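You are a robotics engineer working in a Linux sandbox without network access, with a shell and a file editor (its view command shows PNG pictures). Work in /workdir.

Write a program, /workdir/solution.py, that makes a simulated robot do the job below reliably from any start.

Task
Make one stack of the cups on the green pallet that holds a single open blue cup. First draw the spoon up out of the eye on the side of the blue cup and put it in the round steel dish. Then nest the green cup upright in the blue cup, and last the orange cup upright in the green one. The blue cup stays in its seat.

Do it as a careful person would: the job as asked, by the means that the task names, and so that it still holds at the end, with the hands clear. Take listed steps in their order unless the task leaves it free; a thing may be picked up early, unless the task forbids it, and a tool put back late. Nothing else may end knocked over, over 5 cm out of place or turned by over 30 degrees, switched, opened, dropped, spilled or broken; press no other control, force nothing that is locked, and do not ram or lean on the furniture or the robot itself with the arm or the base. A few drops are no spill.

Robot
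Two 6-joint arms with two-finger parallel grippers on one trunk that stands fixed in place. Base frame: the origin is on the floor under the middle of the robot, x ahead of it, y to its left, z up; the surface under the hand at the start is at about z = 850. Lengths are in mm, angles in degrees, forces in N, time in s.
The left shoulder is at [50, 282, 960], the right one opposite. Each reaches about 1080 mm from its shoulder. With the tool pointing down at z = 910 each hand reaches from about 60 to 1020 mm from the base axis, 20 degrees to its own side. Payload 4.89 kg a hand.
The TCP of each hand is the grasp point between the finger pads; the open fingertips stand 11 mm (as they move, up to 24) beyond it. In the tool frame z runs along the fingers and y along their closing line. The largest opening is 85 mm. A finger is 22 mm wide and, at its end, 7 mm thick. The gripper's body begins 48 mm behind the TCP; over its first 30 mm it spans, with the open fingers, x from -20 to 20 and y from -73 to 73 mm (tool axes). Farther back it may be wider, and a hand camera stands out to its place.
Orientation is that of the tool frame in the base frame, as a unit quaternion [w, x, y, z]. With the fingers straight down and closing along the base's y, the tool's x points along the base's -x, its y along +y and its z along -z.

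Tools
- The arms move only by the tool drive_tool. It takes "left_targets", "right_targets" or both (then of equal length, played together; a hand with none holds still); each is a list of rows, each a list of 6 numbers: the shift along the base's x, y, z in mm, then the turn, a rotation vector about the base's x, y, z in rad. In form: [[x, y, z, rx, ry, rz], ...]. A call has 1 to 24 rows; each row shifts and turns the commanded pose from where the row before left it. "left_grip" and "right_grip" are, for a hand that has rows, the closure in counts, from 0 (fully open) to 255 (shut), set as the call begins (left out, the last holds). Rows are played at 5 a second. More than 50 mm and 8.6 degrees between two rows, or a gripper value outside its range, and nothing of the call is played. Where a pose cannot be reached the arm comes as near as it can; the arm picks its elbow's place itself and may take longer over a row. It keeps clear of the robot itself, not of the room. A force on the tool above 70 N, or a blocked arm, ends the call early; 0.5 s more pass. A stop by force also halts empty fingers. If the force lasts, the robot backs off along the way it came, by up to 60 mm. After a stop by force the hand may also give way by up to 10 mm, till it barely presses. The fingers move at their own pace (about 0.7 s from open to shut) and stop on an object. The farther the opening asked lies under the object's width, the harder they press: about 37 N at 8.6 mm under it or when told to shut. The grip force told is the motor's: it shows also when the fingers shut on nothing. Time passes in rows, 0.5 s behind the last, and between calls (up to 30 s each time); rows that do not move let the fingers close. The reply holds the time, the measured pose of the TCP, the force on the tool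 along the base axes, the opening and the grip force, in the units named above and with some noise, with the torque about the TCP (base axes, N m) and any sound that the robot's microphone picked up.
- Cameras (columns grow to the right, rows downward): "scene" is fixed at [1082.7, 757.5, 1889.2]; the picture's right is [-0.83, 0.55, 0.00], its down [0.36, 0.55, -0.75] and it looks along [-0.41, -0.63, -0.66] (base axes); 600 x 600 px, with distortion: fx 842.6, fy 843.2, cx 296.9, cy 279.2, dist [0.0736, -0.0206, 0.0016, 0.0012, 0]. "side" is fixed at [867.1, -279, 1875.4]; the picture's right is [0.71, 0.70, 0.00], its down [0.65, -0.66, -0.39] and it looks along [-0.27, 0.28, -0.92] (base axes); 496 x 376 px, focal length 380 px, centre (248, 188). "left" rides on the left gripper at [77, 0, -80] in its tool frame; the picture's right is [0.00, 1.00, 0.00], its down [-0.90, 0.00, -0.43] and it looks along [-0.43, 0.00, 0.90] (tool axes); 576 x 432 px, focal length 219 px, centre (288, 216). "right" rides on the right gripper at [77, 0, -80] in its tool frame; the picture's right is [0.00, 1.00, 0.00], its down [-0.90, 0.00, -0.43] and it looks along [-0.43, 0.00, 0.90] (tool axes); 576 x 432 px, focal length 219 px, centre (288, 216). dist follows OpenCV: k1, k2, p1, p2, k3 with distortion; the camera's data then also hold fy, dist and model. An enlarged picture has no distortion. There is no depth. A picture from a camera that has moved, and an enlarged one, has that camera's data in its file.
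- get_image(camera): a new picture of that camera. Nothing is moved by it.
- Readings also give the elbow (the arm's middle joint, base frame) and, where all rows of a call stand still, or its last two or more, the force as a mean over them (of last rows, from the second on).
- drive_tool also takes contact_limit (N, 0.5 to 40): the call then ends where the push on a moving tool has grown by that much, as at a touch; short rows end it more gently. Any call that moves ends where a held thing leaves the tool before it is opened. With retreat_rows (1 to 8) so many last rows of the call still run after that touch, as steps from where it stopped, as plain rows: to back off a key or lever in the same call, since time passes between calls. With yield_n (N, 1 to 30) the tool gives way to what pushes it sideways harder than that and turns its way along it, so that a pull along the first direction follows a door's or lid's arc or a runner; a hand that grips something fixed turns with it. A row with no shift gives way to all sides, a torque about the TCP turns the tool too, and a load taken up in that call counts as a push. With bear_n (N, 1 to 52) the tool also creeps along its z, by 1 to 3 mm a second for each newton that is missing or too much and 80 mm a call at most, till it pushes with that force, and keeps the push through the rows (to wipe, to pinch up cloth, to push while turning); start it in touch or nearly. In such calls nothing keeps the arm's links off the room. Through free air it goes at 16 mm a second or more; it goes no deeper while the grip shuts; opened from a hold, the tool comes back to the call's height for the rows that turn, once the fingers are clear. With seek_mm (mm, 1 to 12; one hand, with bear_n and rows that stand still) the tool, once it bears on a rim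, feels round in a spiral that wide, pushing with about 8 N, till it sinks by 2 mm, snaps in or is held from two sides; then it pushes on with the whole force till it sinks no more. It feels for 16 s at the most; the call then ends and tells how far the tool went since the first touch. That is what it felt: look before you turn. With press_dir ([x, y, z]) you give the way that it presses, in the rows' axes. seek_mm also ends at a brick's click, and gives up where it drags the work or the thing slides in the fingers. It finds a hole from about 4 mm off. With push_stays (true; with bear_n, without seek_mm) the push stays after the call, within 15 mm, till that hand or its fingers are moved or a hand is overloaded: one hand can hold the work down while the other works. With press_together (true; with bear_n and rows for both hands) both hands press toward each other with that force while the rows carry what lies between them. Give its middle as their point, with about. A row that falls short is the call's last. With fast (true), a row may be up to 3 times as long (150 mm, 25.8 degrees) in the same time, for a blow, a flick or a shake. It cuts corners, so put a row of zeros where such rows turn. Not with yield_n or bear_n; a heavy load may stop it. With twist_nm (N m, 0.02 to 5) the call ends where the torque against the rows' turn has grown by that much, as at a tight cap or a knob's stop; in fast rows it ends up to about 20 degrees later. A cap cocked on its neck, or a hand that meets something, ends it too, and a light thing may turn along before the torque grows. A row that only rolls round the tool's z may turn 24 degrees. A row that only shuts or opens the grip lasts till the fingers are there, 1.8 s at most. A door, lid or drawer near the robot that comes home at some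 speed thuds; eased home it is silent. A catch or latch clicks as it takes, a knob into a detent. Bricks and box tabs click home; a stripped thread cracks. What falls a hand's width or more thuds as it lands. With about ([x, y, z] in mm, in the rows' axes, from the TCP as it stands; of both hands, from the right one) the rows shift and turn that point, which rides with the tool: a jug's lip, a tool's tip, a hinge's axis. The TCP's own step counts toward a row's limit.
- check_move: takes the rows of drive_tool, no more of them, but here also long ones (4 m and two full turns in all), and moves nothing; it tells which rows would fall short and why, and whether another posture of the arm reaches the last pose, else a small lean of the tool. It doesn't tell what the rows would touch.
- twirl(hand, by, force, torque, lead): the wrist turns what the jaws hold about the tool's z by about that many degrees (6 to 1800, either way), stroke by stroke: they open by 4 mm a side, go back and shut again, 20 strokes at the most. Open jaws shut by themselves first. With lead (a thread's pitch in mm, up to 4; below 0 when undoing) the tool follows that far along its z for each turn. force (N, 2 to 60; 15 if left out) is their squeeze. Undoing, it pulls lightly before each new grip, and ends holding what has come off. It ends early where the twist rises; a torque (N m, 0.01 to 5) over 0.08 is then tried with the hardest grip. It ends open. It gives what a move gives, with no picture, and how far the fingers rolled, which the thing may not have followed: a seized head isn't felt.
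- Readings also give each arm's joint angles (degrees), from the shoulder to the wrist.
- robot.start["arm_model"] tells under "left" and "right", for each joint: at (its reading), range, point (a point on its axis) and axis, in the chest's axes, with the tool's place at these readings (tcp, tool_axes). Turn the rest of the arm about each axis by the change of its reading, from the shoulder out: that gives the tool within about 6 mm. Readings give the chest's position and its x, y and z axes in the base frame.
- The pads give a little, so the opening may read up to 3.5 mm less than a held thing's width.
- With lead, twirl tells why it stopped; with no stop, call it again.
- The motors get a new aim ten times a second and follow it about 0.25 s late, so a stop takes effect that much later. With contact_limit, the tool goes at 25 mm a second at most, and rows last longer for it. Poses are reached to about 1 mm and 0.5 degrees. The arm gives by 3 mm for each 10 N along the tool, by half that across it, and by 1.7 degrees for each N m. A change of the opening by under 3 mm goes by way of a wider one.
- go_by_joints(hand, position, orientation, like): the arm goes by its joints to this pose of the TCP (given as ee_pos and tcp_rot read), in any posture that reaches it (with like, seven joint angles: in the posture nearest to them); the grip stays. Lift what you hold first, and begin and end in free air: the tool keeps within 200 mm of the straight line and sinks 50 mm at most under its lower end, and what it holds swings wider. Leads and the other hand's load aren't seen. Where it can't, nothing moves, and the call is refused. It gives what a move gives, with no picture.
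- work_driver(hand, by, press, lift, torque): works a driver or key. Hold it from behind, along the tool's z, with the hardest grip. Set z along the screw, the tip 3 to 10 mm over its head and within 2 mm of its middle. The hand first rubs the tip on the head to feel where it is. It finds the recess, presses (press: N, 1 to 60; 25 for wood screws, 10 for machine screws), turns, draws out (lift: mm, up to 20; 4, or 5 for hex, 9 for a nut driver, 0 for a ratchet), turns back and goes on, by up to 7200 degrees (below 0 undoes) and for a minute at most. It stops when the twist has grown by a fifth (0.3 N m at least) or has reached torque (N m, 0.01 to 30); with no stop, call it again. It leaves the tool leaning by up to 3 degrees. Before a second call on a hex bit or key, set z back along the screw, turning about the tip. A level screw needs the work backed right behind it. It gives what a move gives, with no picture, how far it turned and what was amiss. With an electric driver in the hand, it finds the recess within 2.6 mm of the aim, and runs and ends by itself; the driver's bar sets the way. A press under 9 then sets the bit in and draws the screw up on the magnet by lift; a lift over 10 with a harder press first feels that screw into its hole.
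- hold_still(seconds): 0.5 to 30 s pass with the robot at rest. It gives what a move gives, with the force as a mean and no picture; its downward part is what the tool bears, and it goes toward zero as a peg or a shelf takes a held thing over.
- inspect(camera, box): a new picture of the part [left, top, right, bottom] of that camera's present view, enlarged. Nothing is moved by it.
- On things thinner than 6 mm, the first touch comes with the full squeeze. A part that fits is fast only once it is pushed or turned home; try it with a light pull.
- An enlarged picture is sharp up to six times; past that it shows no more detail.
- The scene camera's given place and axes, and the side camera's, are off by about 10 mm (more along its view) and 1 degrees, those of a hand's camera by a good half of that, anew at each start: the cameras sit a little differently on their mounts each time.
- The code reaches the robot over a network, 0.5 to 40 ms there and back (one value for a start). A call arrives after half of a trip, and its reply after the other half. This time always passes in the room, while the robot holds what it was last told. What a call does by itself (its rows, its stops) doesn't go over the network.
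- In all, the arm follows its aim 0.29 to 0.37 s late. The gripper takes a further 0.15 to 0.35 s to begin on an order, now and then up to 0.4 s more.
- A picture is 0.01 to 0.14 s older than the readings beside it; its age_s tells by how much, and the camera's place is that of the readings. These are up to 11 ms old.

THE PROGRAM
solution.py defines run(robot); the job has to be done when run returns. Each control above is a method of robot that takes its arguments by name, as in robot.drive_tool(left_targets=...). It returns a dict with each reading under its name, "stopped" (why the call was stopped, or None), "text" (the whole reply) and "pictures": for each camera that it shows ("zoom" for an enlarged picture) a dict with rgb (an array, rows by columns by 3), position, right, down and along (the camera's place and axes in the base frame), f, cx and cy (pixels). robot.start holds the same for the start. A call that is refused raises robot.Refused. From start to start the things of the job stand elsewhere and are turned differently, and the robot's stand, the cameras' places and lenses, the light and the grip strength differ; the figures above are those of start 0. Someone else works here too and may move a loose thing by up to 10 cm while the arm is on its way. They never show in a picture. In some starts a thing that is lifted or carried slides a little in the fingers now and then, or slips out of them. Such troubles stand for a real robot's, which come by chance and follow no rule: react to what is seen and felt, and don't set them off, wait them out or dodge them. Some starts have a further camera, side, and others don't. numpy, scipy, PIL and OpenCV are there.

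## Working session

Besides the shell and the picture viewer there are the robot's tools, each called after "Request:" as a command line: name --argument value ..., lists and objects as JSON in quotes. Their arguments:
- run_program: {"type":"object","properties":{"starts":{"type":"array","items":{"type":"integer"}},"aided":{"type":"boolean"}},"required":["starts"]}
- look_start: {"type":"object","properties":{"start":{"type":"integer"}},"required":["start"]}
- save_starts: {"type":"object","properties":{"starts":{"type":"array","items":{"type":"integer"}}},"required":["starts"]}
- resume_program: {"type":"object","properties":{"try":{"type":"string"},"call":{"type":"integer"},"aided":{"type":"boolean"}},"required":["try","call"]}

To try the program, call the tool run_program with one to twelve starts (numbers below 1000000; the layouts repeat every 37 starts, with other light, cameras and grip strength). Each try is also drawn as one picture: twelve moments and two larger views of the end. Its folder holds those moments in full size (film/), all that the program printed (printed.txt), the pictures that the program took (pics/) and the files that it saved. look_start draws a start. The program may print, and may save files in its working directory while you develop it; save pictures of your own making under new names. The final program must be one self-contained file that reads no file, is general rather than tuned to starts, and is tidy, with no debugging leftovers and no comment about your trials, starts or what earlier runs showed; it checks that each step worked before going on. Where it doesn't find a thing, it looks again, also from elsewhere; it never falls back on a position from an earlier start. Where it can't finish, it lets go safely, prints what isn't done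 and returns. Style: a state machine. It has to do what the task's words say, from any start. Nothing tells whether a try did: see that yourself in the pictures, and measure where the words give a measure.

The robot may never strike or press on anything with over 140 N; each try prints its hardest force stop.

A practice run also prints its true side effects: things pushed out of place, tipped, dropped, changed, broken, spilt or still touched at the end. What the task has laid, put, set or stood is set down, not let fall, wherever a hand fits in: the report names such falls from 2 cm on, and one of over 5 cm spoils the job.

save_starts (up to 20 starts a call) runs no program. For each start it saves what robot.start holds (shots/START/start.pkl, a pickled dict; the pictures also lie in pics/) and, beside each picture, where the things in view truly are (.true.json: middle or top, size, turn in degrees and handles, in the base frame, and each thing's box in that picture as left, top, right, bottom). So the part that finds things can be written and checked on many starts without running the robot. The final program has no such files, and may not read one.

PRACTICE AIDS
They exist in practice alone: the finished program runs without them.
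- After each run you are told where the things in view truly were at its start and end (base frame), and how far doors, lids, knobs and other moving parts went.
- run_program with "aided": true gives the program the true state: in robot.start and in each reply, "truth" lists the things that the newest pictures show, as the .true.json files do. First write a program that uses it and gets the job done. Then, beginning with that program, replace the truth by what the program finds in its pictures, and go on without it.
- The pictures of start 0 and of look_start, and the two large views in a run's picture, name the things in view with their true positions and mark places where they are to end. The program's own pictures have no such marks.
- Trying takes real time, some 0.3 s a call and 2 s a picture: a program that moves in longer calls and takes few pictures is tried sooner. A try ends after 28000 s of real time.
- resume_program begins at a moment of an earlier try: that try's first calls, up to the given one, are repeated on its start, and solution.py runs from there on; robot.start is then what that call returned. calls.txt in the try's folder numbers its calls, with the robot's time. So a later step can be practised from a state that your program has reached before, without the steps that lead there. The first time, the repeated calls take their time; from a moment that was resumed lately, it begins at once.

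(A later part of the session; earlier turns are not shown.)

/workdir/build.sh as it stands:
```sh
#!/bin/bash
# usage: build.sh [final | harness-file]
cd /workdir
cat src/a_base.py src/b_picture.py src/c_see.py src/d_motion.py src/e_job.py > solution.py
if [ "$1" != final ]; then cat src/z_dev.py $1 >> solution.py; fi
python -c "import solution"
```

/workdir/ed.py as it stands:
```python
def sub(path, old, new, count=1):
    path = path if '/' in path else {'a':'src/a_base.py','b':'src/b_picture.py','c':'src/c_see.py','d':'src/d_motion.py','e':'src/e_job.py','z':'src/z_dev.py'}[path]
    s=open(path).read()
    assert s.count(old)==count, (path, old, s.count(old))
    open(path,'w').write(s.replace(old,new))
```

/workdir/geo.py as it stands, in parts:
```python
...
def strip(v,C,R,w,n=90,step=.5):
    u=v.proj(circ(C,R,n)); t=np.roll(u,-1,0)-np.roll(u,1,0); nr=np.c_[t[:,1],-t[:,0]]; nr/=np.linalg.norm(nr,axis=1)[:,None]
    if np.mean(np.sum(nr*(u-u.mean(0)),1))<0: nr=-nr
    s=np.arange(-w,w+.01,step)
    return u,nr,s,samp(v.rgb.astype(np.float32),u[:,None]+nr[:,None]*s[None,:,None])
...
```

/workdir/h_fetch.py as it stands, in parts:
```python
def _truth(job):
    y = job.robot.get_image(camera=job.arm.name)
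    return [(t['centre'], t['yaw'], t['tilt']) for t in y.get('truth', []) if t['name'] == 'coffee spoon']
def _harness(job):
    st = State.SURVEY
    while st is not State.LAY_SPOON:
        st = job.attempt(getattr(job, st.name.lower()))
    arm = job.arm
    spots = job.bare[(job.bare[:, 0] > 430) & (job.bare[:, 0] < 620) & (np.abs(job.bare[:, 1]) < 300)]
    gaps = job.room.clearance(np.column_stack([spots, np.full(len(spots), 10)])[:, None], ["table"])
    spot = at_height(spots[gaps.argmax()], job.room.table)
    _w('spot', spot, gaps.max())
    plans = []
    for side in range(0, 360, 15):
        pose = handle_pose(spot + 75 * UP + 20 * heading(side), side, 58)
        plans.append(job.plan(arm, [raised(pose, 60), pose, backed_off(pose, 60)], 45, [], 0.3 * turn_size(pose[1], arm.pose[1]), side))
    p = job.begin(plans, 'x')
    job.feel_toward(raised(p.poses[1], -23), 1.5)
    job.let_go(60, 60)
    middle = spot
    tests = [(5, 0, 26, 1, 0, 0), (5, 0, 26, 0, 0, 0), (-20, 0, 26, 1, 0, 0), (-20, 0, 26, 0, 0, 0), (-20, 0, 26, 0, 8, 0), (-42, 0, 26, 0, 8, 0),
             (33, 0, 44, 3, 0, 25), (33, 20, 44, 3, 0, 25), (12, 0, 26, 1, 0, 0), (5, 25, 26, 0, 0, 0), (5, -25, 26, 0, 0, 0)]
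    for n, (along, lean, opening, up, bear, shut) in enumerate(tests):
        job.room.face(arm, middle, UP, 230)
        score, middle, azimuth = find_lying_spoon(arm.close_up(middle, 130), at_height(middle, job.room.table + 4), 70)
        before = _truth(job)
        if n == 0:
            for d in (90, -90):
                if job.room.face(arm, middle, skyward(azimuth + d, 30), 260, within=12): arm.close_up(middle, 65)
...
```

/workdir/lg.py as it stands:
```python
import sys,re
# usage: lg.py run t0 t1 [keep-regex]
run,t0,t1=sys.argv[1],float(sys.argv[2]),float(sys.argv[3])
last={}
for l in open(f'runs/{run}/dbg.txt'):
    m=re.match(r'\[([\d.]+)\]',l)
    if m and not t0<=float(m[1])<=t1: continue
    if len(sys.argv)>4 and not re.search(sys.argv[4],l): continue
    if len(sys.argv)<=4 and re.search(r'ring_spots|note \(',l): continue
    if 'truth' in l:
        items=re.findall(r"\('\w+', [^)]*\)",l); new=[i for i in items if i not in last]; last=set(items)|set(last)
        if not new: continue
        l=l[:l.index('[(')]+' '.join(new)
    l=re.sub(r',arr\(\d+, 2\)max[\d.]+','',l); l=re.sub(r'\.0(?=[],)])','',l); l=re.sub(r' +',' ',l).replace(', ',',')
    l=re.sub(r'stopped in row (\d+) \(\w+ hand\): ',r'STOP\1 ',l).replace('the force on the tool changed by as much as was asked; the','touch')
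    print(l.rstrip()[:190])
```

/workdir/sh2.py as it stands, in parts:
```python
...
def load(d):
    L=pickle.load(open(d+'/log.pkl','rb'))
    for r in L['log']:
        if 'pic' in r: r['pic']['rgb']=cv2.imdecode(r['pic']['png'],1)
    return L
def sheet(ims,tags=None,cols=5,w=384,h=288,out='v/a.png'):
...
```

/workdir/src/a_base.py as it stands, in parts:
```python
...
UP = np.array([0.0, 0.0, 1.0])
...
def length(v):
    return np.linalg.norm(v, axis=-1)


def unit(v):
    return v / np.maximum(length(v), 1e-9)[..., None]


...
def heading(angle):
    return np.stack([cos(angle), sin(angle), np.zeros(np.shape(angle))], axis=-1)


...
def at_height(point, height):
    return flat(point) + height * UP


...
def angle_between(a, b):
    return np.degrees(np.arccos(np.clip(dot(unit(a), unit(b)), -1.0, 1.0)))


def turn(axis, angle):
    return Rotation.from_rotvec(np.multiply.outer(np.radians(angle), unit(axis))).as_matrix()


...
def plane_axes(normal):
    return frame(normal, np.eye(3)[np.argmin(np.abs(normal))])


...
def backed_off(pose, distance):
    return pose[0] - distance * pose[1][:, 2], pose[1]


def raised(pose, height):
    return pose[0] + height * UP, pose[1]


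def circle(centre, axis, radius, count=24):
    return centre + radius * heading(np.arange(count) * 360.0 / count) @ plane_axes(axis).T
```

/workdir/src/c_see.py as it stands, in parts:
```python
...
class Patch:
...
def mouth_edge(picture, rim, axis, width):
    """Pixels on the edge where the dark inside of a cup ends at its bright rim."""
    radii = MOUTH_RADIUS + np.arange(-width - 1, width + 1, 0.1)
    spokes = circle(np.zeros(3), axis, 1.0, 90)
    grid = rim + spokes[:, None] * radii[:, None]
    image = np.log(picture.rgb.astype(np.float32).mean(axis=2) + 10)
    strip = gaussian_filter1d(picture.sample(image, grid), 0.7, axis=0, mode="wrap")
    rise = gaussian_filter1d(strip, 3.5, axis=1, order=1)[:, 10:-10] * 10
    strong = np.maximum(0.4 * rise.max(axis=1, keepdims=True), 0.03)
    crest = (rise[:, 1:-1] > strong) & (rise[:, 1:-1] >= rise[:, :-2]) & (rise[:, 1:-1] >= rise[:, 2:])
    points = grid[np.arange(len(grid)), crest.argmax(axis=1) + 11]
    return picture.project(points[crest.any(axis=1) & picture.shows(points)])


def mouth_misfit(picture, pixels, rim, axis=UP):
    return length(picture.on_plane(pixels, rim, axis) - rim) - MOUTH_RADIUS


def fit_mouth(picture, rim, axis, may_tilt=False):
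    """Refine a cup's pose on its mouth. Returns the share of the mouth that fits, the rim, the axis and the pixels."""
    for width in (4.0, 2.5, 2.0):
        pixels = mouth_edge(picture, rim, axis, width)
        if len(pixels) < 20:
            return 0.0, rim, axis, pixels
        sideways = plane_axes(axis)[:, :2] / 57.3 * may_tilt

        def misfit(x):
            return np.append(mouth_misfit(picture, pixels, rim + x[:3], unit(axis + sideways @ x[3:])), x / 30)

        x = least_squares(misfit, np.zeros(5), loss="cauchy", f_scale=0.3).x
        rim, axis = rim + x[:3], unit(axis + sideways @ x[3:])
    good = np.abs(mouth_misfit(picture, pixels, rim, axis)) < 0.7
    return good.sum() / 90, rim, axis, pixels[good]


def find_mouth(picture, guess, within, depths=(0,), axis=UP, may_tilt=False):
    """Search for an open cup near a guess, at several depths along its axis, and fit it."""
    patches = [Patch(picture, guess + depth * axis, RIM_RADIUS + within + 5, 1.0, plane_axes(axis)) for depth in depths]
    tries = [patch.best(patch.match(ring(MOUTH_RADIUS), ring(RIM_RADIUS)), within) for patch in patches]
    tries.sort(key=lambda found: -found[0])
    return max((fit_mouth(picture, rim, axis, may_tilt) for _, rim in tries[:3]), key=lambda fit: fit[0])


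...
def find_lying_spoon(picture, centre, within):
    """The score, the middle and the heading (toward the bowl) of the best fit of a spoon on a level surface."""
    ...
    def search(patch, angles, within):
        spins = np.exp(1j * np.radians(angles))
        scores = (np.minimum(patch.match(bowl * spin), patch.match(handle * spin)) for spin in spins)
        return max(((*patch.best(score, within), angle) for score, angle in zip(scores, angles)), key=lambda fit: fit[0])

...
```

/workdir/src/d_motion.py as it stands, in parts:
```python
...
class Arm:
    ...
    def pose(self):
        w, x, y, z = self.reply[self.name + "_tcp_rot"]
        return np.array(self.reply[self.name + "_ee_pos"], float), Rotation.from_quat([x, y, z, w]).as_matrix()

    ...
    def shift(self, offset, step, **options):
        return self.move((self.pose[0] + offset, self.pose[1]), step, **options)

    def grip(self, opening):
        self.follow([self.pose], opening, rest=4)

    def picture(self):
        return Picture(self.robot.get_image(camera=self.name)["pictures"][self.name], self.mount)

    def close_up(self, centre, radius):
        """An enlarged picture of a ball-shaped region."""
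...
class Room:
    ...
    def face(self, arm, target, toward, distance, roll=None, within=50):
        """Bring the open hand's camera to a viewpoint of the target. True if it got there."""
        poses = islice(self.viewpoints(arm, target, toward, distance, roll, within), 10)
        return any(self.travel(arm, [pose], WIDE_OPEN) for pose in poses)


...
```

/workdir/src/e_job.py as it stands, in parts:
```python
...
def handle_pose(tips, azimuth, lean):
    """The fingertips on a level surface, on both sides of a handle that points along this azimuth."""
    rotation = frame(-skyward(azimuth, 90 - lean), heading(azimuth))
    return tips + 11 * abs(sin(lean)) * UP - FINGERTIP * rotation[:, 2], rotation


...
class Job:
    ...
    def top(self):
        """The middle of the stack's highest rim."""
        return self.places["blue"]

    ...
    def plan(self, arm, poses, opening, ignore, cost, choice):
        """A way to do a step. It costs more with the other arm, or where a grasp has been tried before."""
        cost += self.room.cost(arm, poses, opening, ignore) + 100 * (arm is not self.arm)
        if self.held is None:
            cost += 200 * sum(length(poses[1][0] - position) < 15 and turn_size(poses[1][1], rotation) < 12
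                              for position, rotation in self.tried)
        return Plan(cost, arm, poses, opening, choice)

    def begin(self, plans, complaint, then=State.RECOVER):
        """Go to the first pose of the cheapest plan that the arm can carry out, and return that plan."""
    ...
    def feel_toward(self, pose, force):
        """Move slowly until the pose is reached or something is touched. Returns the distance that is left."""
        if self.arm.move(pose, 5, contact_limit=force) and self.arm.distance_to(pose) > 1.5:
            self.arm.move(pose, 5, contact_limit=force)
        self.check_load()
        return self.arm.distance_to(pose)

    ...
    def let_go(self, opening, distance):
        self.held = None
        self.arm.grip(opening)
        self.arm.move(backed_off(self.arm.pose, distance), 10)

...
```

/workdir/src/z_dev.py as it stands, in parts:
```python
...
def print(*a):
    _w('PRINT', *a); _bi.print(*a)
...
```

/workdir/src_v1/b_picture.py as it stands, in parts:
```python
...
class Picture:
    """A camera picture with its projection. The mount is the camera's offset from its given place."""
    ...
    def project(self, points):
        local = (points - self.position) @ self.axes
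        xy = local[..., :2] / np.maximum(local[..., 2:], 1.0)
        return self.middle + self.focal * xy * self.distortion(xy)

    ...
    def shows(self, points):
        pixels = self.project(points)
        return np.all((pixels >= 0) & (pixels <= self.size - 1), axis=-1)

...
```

View /workdir/v/a.png

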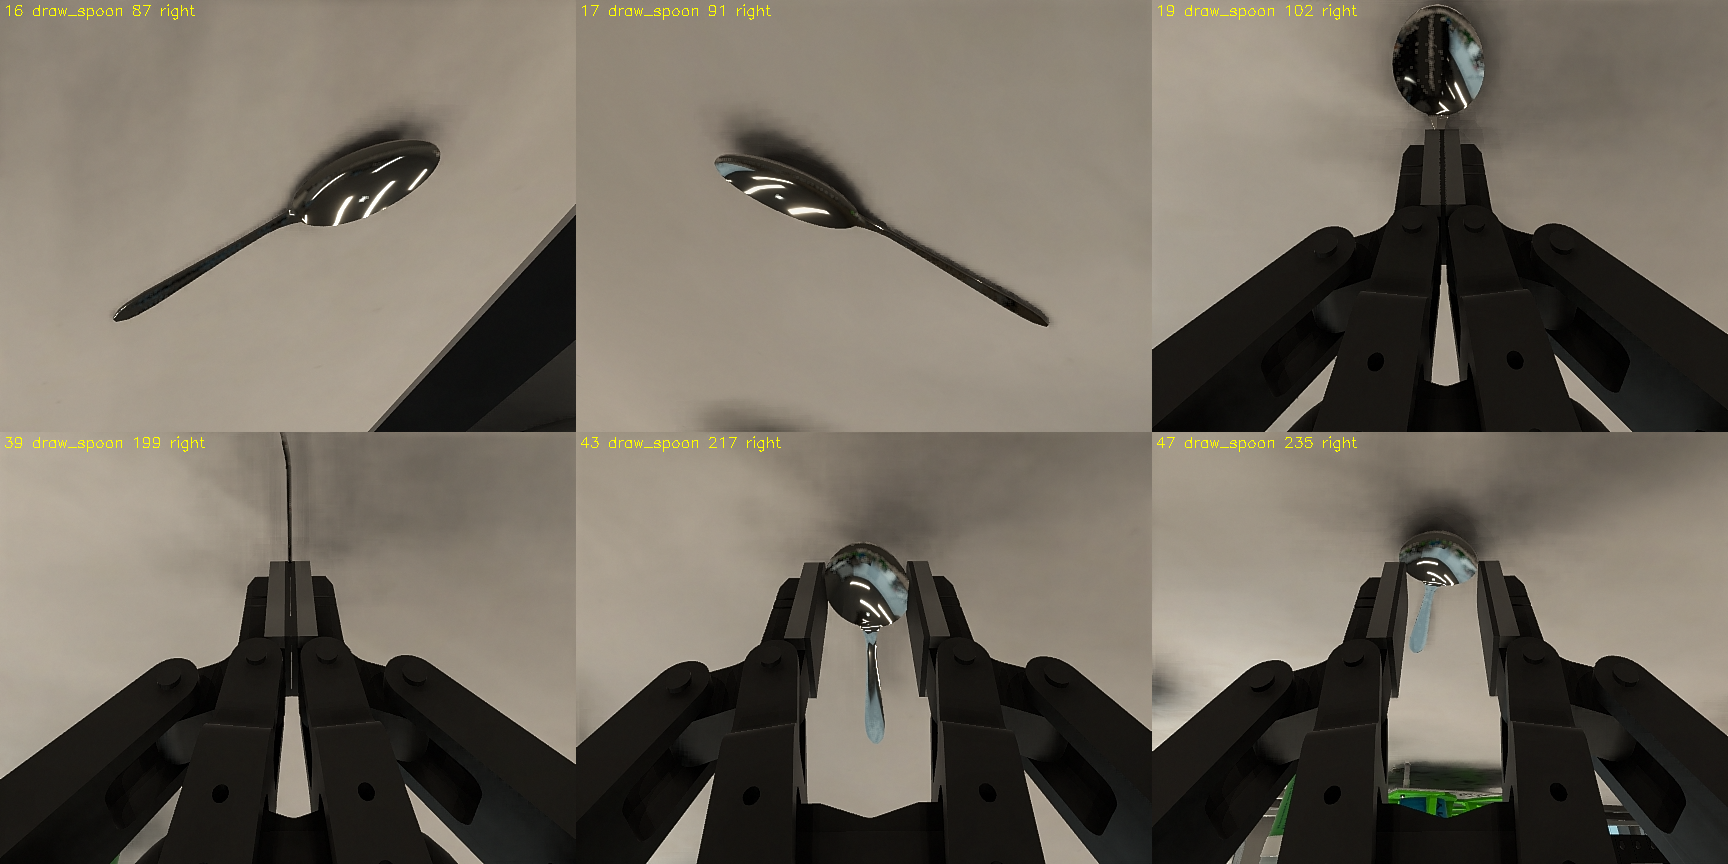

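```bash
cd /workdir && python - <<'EOF'
s=open('h_fetch.py').read()
i=s.index("    tests = [")
s=s[:i]+'''    def see(middle):
        job.room.face(arm, middle, UP, 230)
        score, middle, azimuth = find_lying_spoon(arm.close_up(middle, 130), at_height(middle, job.room.table + 4), 70)
        return at_height(middle, job.room.table), azimuth
    for along, way, lean in ((33, 90, 0), (33, 180, 25), (33, 0, 25), (-20, -90, 20), (-35, 180, 0)):
        middle, azimuth = see(middle); before = _truth(job)
        plans = []
        for side in range(0, 360, 30):
            grasp = handle_pose(middle + along * heading(azimuth), side, lean)
            plans.append(job.plan(arm, [backed_off(grasp, 55), grasp], 0, [], 0, side))
        job.tried = []
        grasp = job.begin(plans, 'y').poses[1]
        job.feel_toward(raised(grasp, -8), 4)
        z0 = arm.pose[0][2]
        arm.shift(50 * heading(azimuth + way), 5, bear_n=6, press_dir=[0, 0, -1])
        f1 = arm.reply[arm.name + '_wrist_force']; z1 = arm.pose[0][2]
        arm.shift(50 * UP, 10)
        print('DRAG', (along, way, lean), z0, z1, f1, np.round(50 * heading(azimuth + way)), before, _truth(job))
        middle = middle + 25 * heading(azimuth + way)
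    for aside, opening in ((0, 40), (20, 42), (-30, 44), (40, 46)):
        middle, azimuth = see(middle); before = _truth(job)
        plans = []
        for back in (0, 180):
            grasp = handle_pose(middle + 33 * heading(azimuth), azimuth + back + aside, 0)
            plans.append(job.plan(arm, [backed_off(grasp, 55), grasp], opening, [], 0, back))
        job.tried = []
        grasp = job.begin(plans, 'y').poses[1]
        job.feel_toward(backed_off(grasp, -8), 4)
        z0 = arm.pose[0][2]
        arm.shift(2 * UP, 5)
        arm.grip(25)
        w = arm.opening; f1 = arm.reply[arm.name + '_wrist_force']; z2 = arm.pose[0][2]
        arm.shift(25 * UP, 7); arm.shift(60 * heading(0), 25); arm.shift(-60 * heading(0), 25)
        w2 = arm.opening; mid = _truth(job)
        job.feel_toward(raised(arm.pose, -24), 4)
        job.let_go(opening, 55)
        print('TEST', (aside, opening), 'z', np.round([z0, z2], 1), 'f', f1[2], 'w', w, w2, before, mid)
'''
s=s.replace("""        pose = handle_pose(spot + 75 * UP + 20 * heading(side), side, 58)
""","""        pose = handle_pose(spot + 75 * UP + 20 * heading(side), side, 58) if up else job.held.pose(spot, side)
""").replace("raised(p.poses[1], -23), 1.5","raised(p.poses[1], -23 if up else -3), 1.5 if up else 4").replace("    arm = job.arm\n","    arm = job.arm; up = job.top[0] > 800\n")
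open('h_fetch.py','w').write(s)
EOF
./build.sh h_fetch.py
```

```text
(no output)
```

Request:
run_program --starts '[0,8]' --aided true

```text
start 0: the program ran to its end; ended at 236 s after 169 calls; force stops 0; side effects: none; picture: runs/017_start0/film.png
truly, at the start (base frame, mm): coffee spoon middle [858.0, 43.0, 942.0], turned -24.0 degrees; steel parts dish middle [657.0, -259.0, 871.0], turned 36.0 degrees; cup middle [764.0, -48.0, 898.0], turned -177.0 degrees; cup middle [866.0, 82.0, 925.0], turned -100.0 degrees; cup middle [502.0, 243.0, 898.0], turned -79.0 degrees; puzzle tray middle [670.0, 420.0, 856.0], turned -88.0 degrees
truly, at the end (base frame, mm): coffee spoon middle [553.0, 19.0, 853.0], turned -128.0 degrees; steel parts dish middle [657.0, -259.0, 871.0], turned 36.0 degrees; cup middle [764.0, -48.0, 898.0], turned -177.0 degrees; cup middle [866.0, 84.0, 925.0], turned -98.0 degrees; cup middle [502.0, 243.0, 898.0], turned -79.0 degrees; cup pallet middle [924.0, 144.0, 875.0], turned -90.0 degrees
DRAG (33, 90, 0) 880.7 874.0 [-0.6, 1.9, 3.9] [ 28. -41.   0.] [([478.0, -37.0, 853.0], -146.0, 11)] [([480.0, -39.0, 853.0], -148.0, 13)]
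DRAG (33, 180, 25) 879.5 879.6 [-2.0, 0.1, 6.6] [43. 25.  0.] [([480.0, -39.0, 853.0], -148.0, 13)] [([525.0, -14.0, 853.0], -148.0, 13)]
DRAG (33, 0, 25) 880.3 876.0 [3.1, 2.0, 5.8] [-43. -26.   0.] [([525.0, -14.0, 853.0], -148.0, 13)] [([526.0, -10.0, 853.0], -144.0, 13)]
DRAG (-20, -90, 20) 877.6 876.1 [2.0, -2.9, 7.2] [-29.  41.   0.] [([526.0, -10.0, 853.0], -144.0, 13)] [([523.0, -5.0, 853.0], -146.0, 11)]
DRAG (-35, 180, 0) 875.3 875.3 [-1.2, 0.0, 4.5] [41. 29.  0.] [([523.0, -5.0, 853.0], -146.0, 11)] [([553.0, 17.0, 853.0], -146.0, 11)]
TEST (0, 40) z [872.5 874.6] f -0.5 w 29.7 29.7 [([553.0, 17.0, 853.0], -146.0, 11)] [([553.0, 18.0, 878.0], -146.0, 11)]
TEST (20, 42) z [872.2 874.1] f -0.1 w 30.2 29.0 [([554.0, 17.0, 853.0], -145.0, 13)] [([554.0, 18.0, 878.0], -141.0, 13)]
TEST (-30, 44) z [871.9 873.9] f -0.6 w 32.2 32.2 [([555.0, 18.0, 853.0], -141.0, 11)] [([556.0, 14.0, 877.0], -143.0, 10)]
TEST (40, 46) z [871.8 874.6] f 1.9 w 25.1 24.7 [([556.0, 14.0, 853.0], -142.0, 13)] [([552.0, 18.0, 853.0], -130.0, 11)]

start 8: the program ran to its end; ended at 233 s after 167 calls; force stops 0; side effects: none; picture: runs/017_start8/film.png
truly, at the start (base frame, mm): coffee spoon middle [673.0, -6.0, 943.0], turned -97.0 degrees; steel parts dish middle [523.0, -446.0, 871.0], turned 94.0 degrees; cup middle [625.0, -187.0, 898.0], turned 126.0 degrees; cup middle [680.0, 32.0, 925.0], turned -100.0 degrees; cup middle [389.0, 173.0, 898.0], turned 36.0 degrees
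truly, at the end (base frame, mm): coffee spoon middle [532.0, -47.0, 853.0], turned 97.0 degrees; steel parts dish middle [523.0, -446.0, 871.0], turned 94.0 degrees; cup middle [625.0, -187.0, 898.0], turned 126.0 degrees; cup middle [680.0, 35.0, 925.0], turned -100.0 degrees; cup middle [389.0, 173.0, 898.0], turned 36.0 degrees; cup pallet middle [739.0, 94.0, 876.0], turned -90.0 degrees; puzzle tray middle [620.0, 370.0, 856.0], turned -88.0 degrees; L-shaped puzzle piece middle [626.0, -414.0, 853.0], turned -172.0 degrees
DRAG (33, 90, 0) 882.6 873.8 [3.6, 0.5, 4.6] [-49. -11.   0.] [([469.0, -41.0, 853.0], 103.0, 174)] [([465.0, -41.0, 853.0], 103.0, 174)]
DRAG (33, 180, 25) 878.2 876.3 [-2.0, 2.2, 4.7] [ 10. -49.   0.] [([465.0, -41.0, 853.0], 103.0, 174)] [([472.0, -39.0, 853.0], 100.0, 174)]
DRAG (33, 0, 25) 882.2 879.6 [-0.2, -0.3, 3.2] [-8. 49.  0.] [([472.0, -39.0, 853.0], 100.0, 174)] [([478.0, -11.0, 853.0], 98.0, 174)]
DRAG (-20, -90, 20) 879.1 878.9 [-2.5, -0.7, 6.1] [49.  8.  0.] [([478.0, -11.0, 853.0], 98.0, 174)] [([527.0, -4.0, 853.0], 96.0, 174)]
DRAG (-35, 180, 0) 877.9 877.4 [0.4, 1.7, 4.8] [  6. -50.   0.] [([527.0, -4.0, 853.0], 96.0, 174)] [([534.0, -49.0, 853.0], 93.0, 174)]
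TEST (0, 40) z [872.4 874.6] f -0.5 w 29.8 29.8 [([534.0, -49.0, 853.0], 93.0, 174)] [([533.0, -49.0, 877.0], 93.0, 174)]
TEST (20, 42) z [872.1 874.2] f 0.5 w 30.8 30.8 [([533.0, -50.0, 853.0], 93.0, 174)] [([534.0, -49.0, 878.0], 93.0, 174)]
TEST (-30, 44) z [871.8 875.8] f 4.5 w 26.9 24.8 [([533.0, -50.0, 853.0], 94.0, 174)] [([528.0, -49.0, 853.0], 92.0, 174)]
TEST (40, 46) z [871.8 876.3] f 5.5 w 27.8 24.5 [([528.0, -49.0, 853.0], 92.0, 174)] [([532.0, -46.0, 853.0], 97.0, 174)]
```

```bash
cd /workdir && grep -n "PRINT\|FORCED\|STATE nest\|STATE set_cup\|STATE raise" runs/014_start17/dbg.txt | cut -c1-130
```

```text
57:[65.3] FORCED DROP spoon 14 21
61:[72.8] PRINT lay_spoon: the load has slipped out of the fingers
176:[204.9] STATE nest_cup
177:[204.9] FORCED DROP green 6 9
181:[210.9] PRINT nest_cup: the load has slipped out of the fingers
224:[267.4] PRINT pinch_cup: the green cup is not as it was seen
250:[295.6] STATE nest_cup
269:[295.6] PRINT nest_cup: the hand cannot bring the cup into the stack
270:[295.6] STATE set_cup_down
308:[328.0] STATE nest_cup
349:[369.4] STATE nest_cup
350:[369.4] FORCED DROP orange 7 21
354:[375.3] PRINT nest_cup: the load has slipped out of the fingers
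399:[432.3] STATE nest_cup
442:[449.9] PRINT nest_cup: the cup does not go down into the stack
443:[449.9] STATE set_cup_down
475:[484.0] STATE nest_cup
493:[504.1] PRINT Done: the spoon is in the dish and the cups are stacked.
```

```bash
cd /workdir && python lg.py 014_start17 278 346 | grep -v "^\S* find_mouth\|cup_spots" | cut -c1-200 | head -70; echo ......; python lg.py 014_start17 425 455 | cut -c1-170
```

```text
[280.4] go left [776,-48,1052] n 23 err [3.7,-1.2,2.2] post [732,22,99] w 85.1 0.1
[280.4] truth 59 ('cof',[376,-242,867],90,174) ('ste',[372,-245,871],14,0) ('cup',[781,53,902],-178,12) ('cup',[793,134,925],-100,0) ('cup',[332,164,898],-175,0)
[280.4] eye_fit (pic59,[789.7,42.9,949.2]) -> arr(180,)max0.54
[285.2] go left [773,-15,1003] n 19 err [-0.9,-0.4,-0.4] post [800,-4,-11] w 26.1 0.0
[285.2] plan 91 of 16 open 26 (253.00,-1)
[287.9] go left [777,-5,975] n 8 err [-0.2,-0.1,0.4] post [789,-4,-10] w 26.1 0.1
[290.8] go left [781,8,937] n 10 err [0.4,-0.1,-1.8] post [771,-3,-9] w 26.1 0.0
[291.9] go left [781,8,937] n 2 err [0.5,0,0.1] post [775,-4,-10] w 26.1 0.0
[293.9] go left [781,8,937] n 1 err [0.1,0,0] post [775,-4,-10] w 5.0 39.0
[295.6] go left [781,-6,965] n 6 err [-0.1,-0.3,0.2] post [792,-5,-11] w 5.0 38.5
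[295.6] STATE nest_cup
[295.6] REJECT left [760,156,997] left hand would fall short: row 1 (row 1: joint 3 at its end (1 is at the shoulder); short by 23.0 mm and 0.0 degrees; another posture of the arm reaches th
[295.6] REJECT left [758,139,997] left hand would fall short: row 1 (row 1: joint 3 at its end (1 is at the shoulder); short by 23.0 mm and 0.0 degrees; another posture of the arm reaches th
[295.6] REJECT left [762,124,997] left hand would fall short: row 1 (row 1: joint 3 at its end (1 is at the shoulder); short by 23.0 mm and 0.0 degrees; another posture of the arm reaches th
[295.6] REJECT left [760,156,997] left hand would fall short: row 1 (row 1: joint 3 at its end (1 is at the shoulder); short by 23.0 mm and 0.0 degrees; another posture of the arm reaches th
[295.6] REJECT left [758,139,997] left hand would fall short: row 1 (row 1: joint 3 at its end (1 is at the shoulder); short by 23.0 mm and 0.0 degrees; another posture of the arm reaches th
[295.6] REJECT left [762,124,997] left hand would fall short: row 1 (row 1: joint 3 at its end (1 is at the shoulder); short by 23.0 mm and 0.0 degrees; another posture of the arm reaches th
[295.6] REJECT left [760,156,997] left hand would fall short: row 1 (row 1: joint 3 at its end (1 is at the shoulder); short by 23.0 mm and 0.0 degrees; another posture of the arm reaches th
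[295.6] REJECT left [770,170,997] left hand would fall short: row 1 (row 1: joint 3 at its end (1 is at the shoulder); short by 23.0 mm and 0.0 degrees; another posture of the arm reaches th
[295.6] REJECT left [758,139,997] left hand would fall short: row 1 (row 1: joint 3 at its end (1 is at the shoulder); short by 23.0 mm and 0.0 degrees; another posture of the arm reaches th
[295.6] REJECT left [762,124,997] left hand would fall short: row 1 (row 1: joint 3 at its end (1 is at the shoulder); short by 23.0 mm and 0.0 degrees; another posture of the arm reaches th
[295.6] REJECT left [776,109,997] left hand would fall short: row 1 (row 1: joint 3 at its end (1 is at the shoulder); short by 23.0 mm and 0.0 degrees; another posture of the arm reaches th
[295.6] REJECT left [776,109,997] left hand would fall short: row 1 (row 1: joint 3 at its end (1 is at the shoulder); short by 23.0 mm and 0.0 degrees; another posture of the arm reaches th
[295.6] REJECT left [776,109,997] left hand would fall short: row 1 (row 1: joint 3 at its end (1 is at the shoulder); short by 23.0 mm and 0.0 degrees; another posture of the arm reaches th
[295.6] REJECT left [770,170,997] left hand would fall short: row 1 (row 1: joint 3 at its end (1 is at the shoulder); short by 23.0 mm and 0.0 degrees; another posture of the arm reaches th
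[295.6] REJECT left [770,170,997] left hand would fall short: row 1 (row 1: joint 3 at its end (1 is at the shoulder); short by 23.0 mm and 0.0 degrees; another posture of the arm reaches th
[295.6] REJECT left [784,178,997] left hand would fall short: row 1 (row 1: joint 3 at its end (1 is at the shoulder); short by 23.0 mm and 0.0 degrees; another posture of the arm reaches th
[295.6] REJECT left [784,178,997] left hand would fall short: row 1 (row 1: joint 3 at its end (1 is at the shoulder); short by 23.0 mm and 0.0 degrees; another posture of the arm reaches th
[295.6] REJECT left [784,178,997] left hand would fall short: row 1 (row 1: joint 3 at its end (1 is at the shoulder); short by 23.0 mm and 0.0 degrees; another posture of the arm reaches th
[295.6] PRINT nest_cup: the hand cannot bring the cup into the stack
[295.6] STATE set_cup_down
[295.6] REJECT left [621,-48,1009] left hand would fall short: row 1 (row 1: joint 3 at its end (1 is at the shoulder); short by 23.0 mm and 0.0 degrees; another posture of the arm reaches t
[295.6] REJECT left [605,-42,1009] left hand would fall short: row 1 (row 1: joint 3 at its end (1 is at the shoulder); short by 23.0 mm and 0.0 degrees; another posture of the arm reaches t
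[295.6] REJECT left [638,-48,1009] left hand would fall short: row 1 (row 1: joint 3 at its end (1 is at the shoulder); short by 23.0 mm and 0.0 degrees; another posture of the arm reaches t
[295.6] REJECT left [645,-82,1009] left hand would fall short: row 1 (row 1: joint 3 at its end (1 is at the shoulder); short by 23.0 mm and 0.0 degrees; another posture of the arm reaches t
[295.6] REJECT left [593,-31,1009] left hand would fall short: row 1 (row 1: joint 3 at its end (1 is at the shoulder); short by 23.0 mm and 0.0 degrees; another posture of the arm reaches t
[295.6] REJECT left [581,-48,1009] left hand would fall short: row 1 (row 1: joint 3 at its end (1 is at the shoulder); short by 23.0 mm and 0.0 degrees; another posture of the arm reaches t
[295.6] REJECT left [565,-42,1009] left hand would fall short: row 1 (row 1: joint 3 at its end (1 is at the shoulder); short by 23.0 mm and 0.0 degrees; another posture of the arm reaches t
[300.8] go left [649,-34,974] n 9 err [-0.3,1.2,0] post [716,-7,-57] w 5.0 39.1
[300.8] plan 65 of 387 open 20 None
[303.2] go left [649,-34,927] n 11 err [-0.1,0.1,14.7] post [705,-7,-57] w 5.0 38.9 STOP9 touch c
[305.2] go left [648,-34,942] n 1 err [0,0,0] post [705,-7,-57] w 20.2 0.1
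[307.7] go left [654,-42,1011] n 9 err [0.4,-0.3,0.9] post [741,-7,-58] w 20.2 0.0
[307.7] STATE find_cup
[310.2] go left [543,-19,1078] n 9 err [-0.6,-0.1,-1.7] post [553,22,-54] w 84.8 0.0
[310.2] truth 63 ('cup',[620,-8,898],-134,0)
[313] go left [649,163,1007] n 10 err [1,0.8,0.7] post [621,-13,-8] w 84.8 0.1
[313] fit_cup ((pic63,pic65),green) -> (0.84,[625.3,-2.1,945.9],[-0.02,0.03,1])
[313] STATE pinch_cup
[316.6] go left [679,29,1054] n 8 err [0.1,-0.6,-1.4] post [728,-7,-49] w 84.8 0.0
[316.6] eye_fit (pic66,[626.6,-2.1,946]) -> arr(180,)max0.43
[319.4] go left [581,14,1011] n 9 err [-0.9,-0,1.7] post [584,8,-98] w 25.5 0.0
[319.4] plan 5 of 49 open 26 (521.00,1)
[321.7] go left [584,12,983] n 7 err [0,-0.5,0.7] post [574,8,-98] w 25.5 0.1
[324.5] go left [590,10,941] n 10 err [-0.3,0.2,-0.9] post [562,8,-97] w 25.5 0.2
[326.6] go left [589,10,940] n 1 err [0.1,0,0.2] post [563,8,-97] w 5.2 38.9
[328] go left [589,10,969] n 5 err [-0.3,0.6,0] post [574,8,-97] w 5.2 39.6
[328] STATE nest_cup
[331.6] go left [759,155,1075] n 12 err [-0.8,-1.7,-0.5] post [690,8,-80] w 5.2 39.6
[331.6] plan 2 of 19 open 20 (159.27,0)
[331.6] truth 69 ('cup',[789,135,1032],-135,0)
[331.6] measure_hold () -> 3.52
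[335] go left [758,153,1035] n 10 err [0.2,1.1,1.5] post [675,7,-81] w 5.2 39.3
[337.5] go left [758,153,997] n 8 err [0.3,-0.8,0.2] post [660,7,-81] w 5.2 39.3
[339.4] go left [758,152,997] n 1 err [0,0,-0.5] post [661,7,-81] w 20.1 0.1
[341.2] go left [753,155,1041] n 6 err [0.7,0.7,0.2] post [676,7,-81] w 20.1 0.1
[341.2] STATE check_stack
[343] go left [772,217,1091] n 5 err [0.6,0.7,2.5] post [632,18,-74] w 85.1 0.0
[343] truth 70 ('cup',[787,136,951],-131,0) ('cup',[792,134,925],-96,0)
[343] STATE find_cup
......
[426] go left [548,189,983] n 8 err [-0.3,0.2,-0.4] post [461,8,92] w 26.7 0.1
[426] truth 91 ('cof',[376,-242,867],90,174) ('ste',[372,-245,871],14,0) ('cup',[787,136,951],-131,0) ('cup',[792,134,925],-96,0) ('cup',[589,171,898],-109,0)
[426] find_mouth (pic91,[592.1,178.7,946.2]) -> (0.87,[591.5,178.9,945.7],[0,0,1])
[428.9] go left [554,188,941] n 10 err [1.1,-0.7,-0.1] post [446,8,92] w 26.7 0.1
[430.9] go left [555,187,941] n 1 err [0,0,0] post [446,8,92] w 5.2 39.6
[432.3] go left [555,187,969] n 5 err [-0.9,0.1,-0.8] post [459,8,92] w 4.9 39.0
[432.3] STATE nest_cup
[436] go left [759,154,1101] n 12 err [1,0.3,1.2] post [705,8,100] w 4.9 39.1
[436] plan 1 of 18 open 20 (159.24,0)
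[436] truth 92 ('cup',[791,134,1058],-117,0)
[436] find_mouth (pic92,[794.7,142.3,1106.3]) -> (0.71,[796.5,139.7,1104.3],[-0.01,0.01,1])
[436] find_mouth (pic92,[794.7,142.3,1106.3]) -> (0.54,[798.2,139,1096.8],[-0.06,-0.15,0.99])
[436] find_mouth (pic92,[794.7,142.3,1106.3]) -> (0.58,[802.9,132.3,1095.1],[-0.08,0.05,1])
[436] measure_hold () -> 5.05
[438.8] go left [757,157,1103] n 3 err [0.2,-0.3,-1.1] post [706,7,100] w 4.9 39.3
[438.8] plan 0 of 18 open 20 (159.24,0)
[438.8] truth 93 ('cup',[788,137,1058],-118,1)
[438.8] find_mouth (pic93,[793.9,141.6,1103.8]) -> (0.72,[791.3,145,1107.5],[0.02,-0.04,1])
[438.8] find_mouth (pic93,[793.9,141.6,1103.8]) -> (0.54,[795.4,141.1,1098],[-0.06,-0.12,0.99])
[438.8] find_mouth (pic93,[793.9,141.6,1103.8]) -> (0.61,[791.1,145.2,1108.5],[0.05,-0.02,1])
[438.8] measure_hold () -> 8.61
[441.5] go left [759,152,1098] n 3 err [-1.6,-0.7,0.2] post [697,9,98] w 4.9 39.2
[441.5] plan 0 of 18 open 20 (159.24,0)
[441.5] truth 94 ('cup',[791,132,1056],-115,1)
[441.5] find_mouth (pic94,[792.1,141.2,1105.4]) -> (0.71,[795.5,137.3,1101],[-0.05,0.02,1])
[441.5] find_mouth (pic94,[792.1,141.2,1105.4]) -> (0.54,[797.4,141.6,1098.9],[-0.09,-0.17,0.98])
[441.5] find_mouth (pic94,[792.1,141.2,1105.4]) -> (0.60,[793.6,140.1,1108.5],[0.09,0.11,0.99])
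[441.5] measure_hold () -> 10.21
[444.2] go left [756,155,1105] n 3 err [0.8,0.7,0.5] post [711,7,97] w 4.9 39.2
[444.2] plan 0 of 18 open 20 (159.24,0)
[444.2] truth 95 ('cup',[788,138,1060],-114,2)
[444.2] find_mouth (pic95,[794.6,142.8,1105.5]) -> (0.68,[791,147.1,1110.9],[0.05,-0.03,1])
[444.2] find_mouth (pic95,[794.6,142.8,1105.5]) -> (0.64,[796.5,149.6,1107.1],[-0.06,-0.19,0.98])
[444.2] find_mouth (pic95,[794.6,142.8,1105.5]) -> (0.68,[794.9,142.9,1105.4],[0,0,1])
[444.2] measure_hold () -> 11.89
[447] go left [760,151,1097] n 3 err [1.2,0.2,-0.7] post [698,9,97] w 4.9 38.6
[447] plan 0 of 18 open 20 (159.24,0)
[447] truth 96 ('cup',[794,132,1054],-115,1)
[447] find_mouth (pic96,[794.9,142,1104.4]) -> (0.73,[798.4,137.9,1099.7],[-0.03,0.03,1])
[447] find_mouth (pic96,[794.9,142,1104.4]) -> (0.51,[799.8,137.2,1092.1],[-0.05,-0.13,0.99])
[447] find_mouth (pic96,[794.9,142,1104.4]) -> (0.64,[795.8,140.8,1103],[-0,0.01,1])
[447] measure_hold () -> 10.67
[449.9] go left [756,157,1104] n 3 err [-2.1,0.1,-0.5] post [704,7,100] w 4.9 38.6
[449.9] plan 0 of 18 open 20 (159.24,0)
[449.9] truth 97 ('cup',[786,137,1059],-117,1)
[449.9] find_mouth (pic97,[791.6,142.1,1104.4]) -> (0.72,[788.6,145.5,1108.8],[0.04,-0.02,1])
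[449.9] find_mouth (pic97,[791.6,142.1,1104.4]) -> (0.52,[793,141.3,1095.8],[-0.02,-0.18,0.98])
[449.9] find_mouth (pic97,[791.6,142.1,1104.4]) -> (0.70,[792.3,141,1102.7],[-0.03,-0,1])
[449.9] measure_hold () -> 9.56
[449.9] PRINT nest_cup: the cup does not go down into the stack
[449.9] STATE set_cup_down
```

```bash
cd /workdir && cat lib.py sh2.py | head -50; cat > t5.py <<'EOF'
from lib import *
from sh2 import load, sheet
L=load('runs/014_start17')['log']
ims=[]
for i,g in ((92,[794.7,142.3,1106.3]),(93,[793.9,141.6,1103.8]),(94,[792.1,141.2,1105.4])):
    p=Picture(L[i]['pic'],L[i]['mount'])
    sh,rim,ax,px=find_mouth(p,np.array(g),16,(-15,-10,-5,0,5),UP,True)
    im=p.rgb.copy()
    for q in px: cv2.circle(im,tuple(int(round(v)) for v in q),1,(255,0,0),-1)
    ims.append(im); print(sh,rim,ax)
sheet(ims,['92','93','94'],cols=3,w=576,h=432)
EOF
python t5.py
```

```text
import glob,pickle,numpy as np,cv2,sys,time
from sh2 import load,sheet
np.set_printoptions(suppress=True,precision=2,linewidth=170)
src=''.join(open(f).read() for f in sorted(glob.glob('src/[a-e]_*.py')))
exec(compile(src,'src','exec'))
def trim(t):
    c=np.array(t['centre'],float)-8.5*heading(t['yaw']); c[2]=t['foot_top_z'][1]; return c
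def truths(L):
    tr=L['start']['truth']; g,b,o=[t for t in tr if t['name']=='cup']
    d=np.array([t for t in tr if t['name']=='steel parts dish'][0]['centre'],float); d[2]+=21
    return dict(green=g,blue=b,orange=o),d
RUNS=sorted(glob.glob('runs/009*'))
import pickle,sys,cv2,numpy as np
def load(d):
    L=pickle.load(open(d+'/log.pkl','rb'))
    for r in L['log']:
        if 'pic' in r: r['pic']['rgb']=cv2.imdecode(r['pic']['png'],1)
    return L
def sheet(ims,tags=None,cols=5,w=384,h=288,out='v/a.png'):
    o=[]
    for i,im in enumerate(ims):
        if im.ndim==2: im=np.dstack([im]*3)
        im=im[:,:,::-1]; t=np.zeros((h,w,3),np.uint8); sc=min(h/im.shape[0],w/im.shape[1]); im=cv2.resize(im,(int(im.shape[1]*sc),int(im.shape[0]*sc)),interpolation=cv2.INTER_AREA); t[:im.shape[0],:im.shape[1]]=im
        if tags: cv2.putText(t,str(tags[i]),(3,15),0,.5,(0,255,255),1)
        o.append(t)
    while len(o)%cols: o.append(o[0]*0)
    cv2.imwrite(out,np.vstack([np.hstack(o[i:i+cols]) for i in range(0,len(o),cols)]))
if __name__=='__main__':
    L=[r for r in load(sys.argv[1])['log'] if 'pic' in r]
    idx=range(len(L))[int(sys.argv[2]):int(sys.argv[3])]
    sheet([L[i]['pic']['rgb'] for i in idx],[f"{i} {L[i]['tag']} {L[i]['arm']}" for i in idx])
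0.7 [ 796.25  139.95 1104.58] [-0.01  0.01  1.  ]
0.7222222222222222 [ 791.29  144.98 1107.54] [ 0.02 -0.04  1.  ]
0.7111111111111111 [ 794.6   138.4  1102.53] [-0.02  0.02  1.  ]
```

View /workdir/v/a.png

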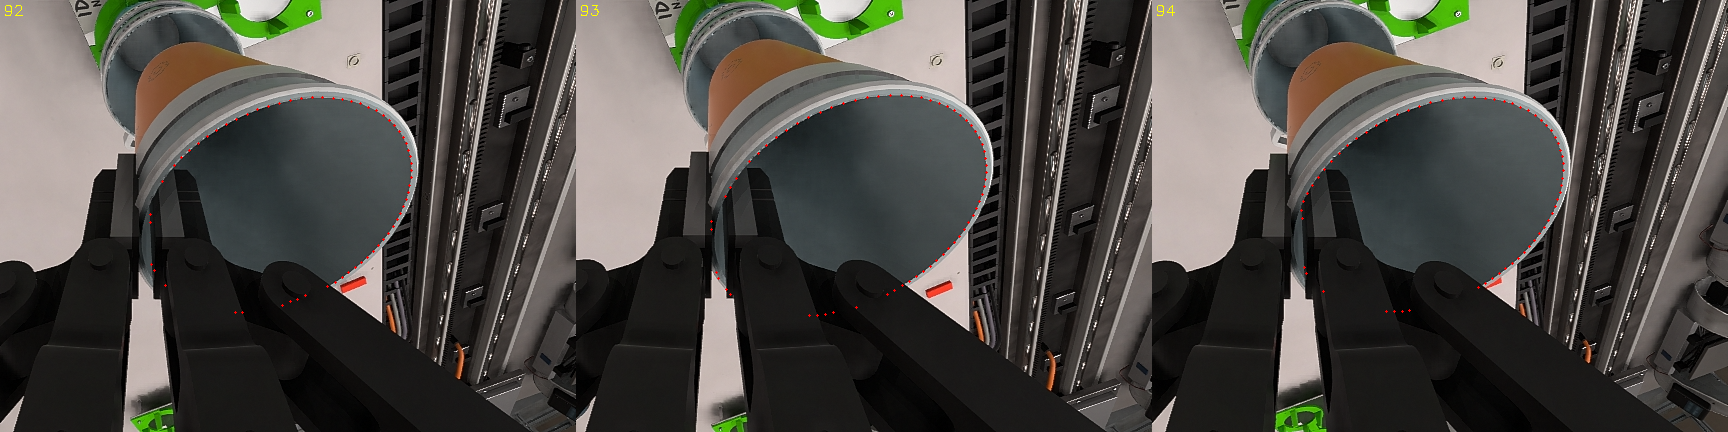

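```bash
cd /workdir && python - <<'EOF'
from ed import sub
sub('c','''    points = grid[np.arange(len(grid)), crest.argmax(axis=1) + 11]
    return picture.project(points[crest.any(axis=1) & picture.shows(points)])
''','''    index = np.arange(len(grid)), crest.argmax(axis=1) + 11
    bright = strip[index] > np.median(strip[index]) - DARK
    return picture.project(grid[index][crest.any(axis=1) & bright & picture.shows(grid[index])])
''')
sub('c','''def fit_mouth(picture, rim, axis, may_tilt=False):
    """Refine a cup's pose on its mouth. Returns the share of the mouth that fits, the rim, the axis and the pixels."""
    for width in (4.0, 2.5, 2.0):
        pixels = mouth_edge(picture, rim, axis, width)
        if len(pixels) < 20:
            return 0.0, rim, axis, pixels
        sideways = plane_axes(axis)[:, :2] / 57.3 * may_tilt

        def misfit(x):
            return np.append(mouth_misfit(picture, pixels, rim + x[:3], unit(axis + sideways @ x[3:])), x / 30)

        x = least_squares(misfit, np.zeros(5), loss="cauchy", f_scale=0.3).x
        rim, axis = rim + x[:3], unit(axis + sideways @ x[3:])
''','''def fit_mouth(picture, rim, axis, hinges):
    """Refine a cup's pose on its mouth, letting it tilt about these hinges.

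    Returns the share of the mouth that fits, the rim, the axis and the pixels.
    """
    sideways = np.cross(np.reshape(hinges, (-1, 3)), axis) / 57.3

    def misfit(x):
        return np.append(mouth_misfit(picture, pixels, rim + x[:3], unit(axis + x[3:] @ sideways)), x / 30)

    for width in (4.0, 2.5, 2.0):
        pixels = mouth_edge(picture, rim, axis, width)
        if len(pixels) < 20:
            return 0.0, rim, axis, pixels
        x = least_squares(misfit, np.zeros(3 + len(sideways)), loss="cauchy", f_scale=0.3).x
        rim, axis = rim + x[:3], unit(axis + x[3:] @ sideways)
''')
sub('c','axis=UP, may_tilt=False):','axis=UP, hinges=()):')
sub('c','fit_mouth(picture, rim, axis, may_tilt) for','fit_mouth(picture, rim, axis, hinges) for')
EOF
cat > t5.py <<'EOF'
from lib import *
import re,lib
cases=[]
for d in sorted(glob.glob('runs/01[124]_*')):
    lines=open(d+'/dbg.txt').read().split('\n'); L=None
    for i,l in enumerate(lines):
        if 'measure_hold' in l:
            m=re.search(r'find_mouth \(pic(\d+),(\[[^]]*\])',lines[i-1])
            if not m: continue
            L=L or load(d)['log']; r=L[int(m[1])]
            if not r['truth']: continue
            g=np.array(eval(m[2]))
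            t=min((t for t in r['truth'] if t['name']=='cup'),key=lambda t:length(np.array(t['centre'])+47*UP-g))
            if t['tilt']>3: print('tilted',d,m[1],t['tilt']); continue
            cases.append((d,int(m[1]),Picture(r['pic'],r['mount']),g,np.array(t['centre'])-8.3*heading(t['yaw'])+47.5*UP))
print(len(cases))
for dark,one in ((9,0),(0.7,0),(9,1),(0.7,1)):
    lib.DARK=dark; E=[]
    for d,i,p,g,t in cases:
        closing=p.given_axes[:,0]
        sh,rim,ax,_=max((find_mouth(p,g,16,(-15,-10,-5,0,5),turn(closing,k)@UP,closing if one else np.eye(3)[:2]) for k in (0,10,-10)),key=lambda f:f[0])
        E.append((sh,length(rim-t),angle_between(ax,UP),length(rim-95*ax-(t-95*UP)),length(g-t)))
    E=np.array(E); print(dark,one,'mean',E.mean(0),'max',E.max(0),'minshare',E[:,0].min())
EOF
python t5.py
```

```text
tilted runs/011_start0 29 8
tilted runs/011_start0 30 6
tilted runs/011_start0 39 8
tilted runs/011_start1 31 8
tilted runs/011_start1 40 8
tilted runs/011_start2 30 8
tilted runs/011_start2 39 8
tilted runs/011_start2 40 9
tilted runs/011_start4 30 9
tilted runs/011_start5 30 8
tilted runs/011_start5 57 8
tilted runs/012_start10 68 8
tilted runs/012_start11 42 8
tilted runs/012_start11 43 9
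tilted runs/012_start13 43 8
tilted runs/012_start13 44 10
tilted runs/012_start13 45 7
tilted runs/012_start13 59 8
tilted runs/012_start13 60 7
tilted runs/012_start13 61 10
tilted runs/012_start14 88 8
tilted runs/012_start14 90 7
tilted runs/012_start16 65 7
tilted runs/012_start6 142 8
tilted runs/012_start6 143 8
tilted runs/014_start6 171 8
tilted runs/014_start6 180 8
tilted runs/014_start6 181 9
22
9 0 mean [0.73 3.13 1.23 4.27 2.81] max [0.8  5.58 2.42 7.25 5.24] minshare 0.6666666666666666
0.7 0 mean [0.64 1.66 0.93 2.1  2.81] max [0.69 4.3  2.35 4.84 5.24] minshare 0.6
9 1 mean [0.7  2.75 0.45 2.92 2.81] max [0.8  5.42 1.29 5.95 5.24] minshare 0.6555555555555556
0.7 1 mean [0.63 2.29 0.28 2.27 2.81] max [0.69 5.17 0.62 5.5  5.24] minshare 0.6
```

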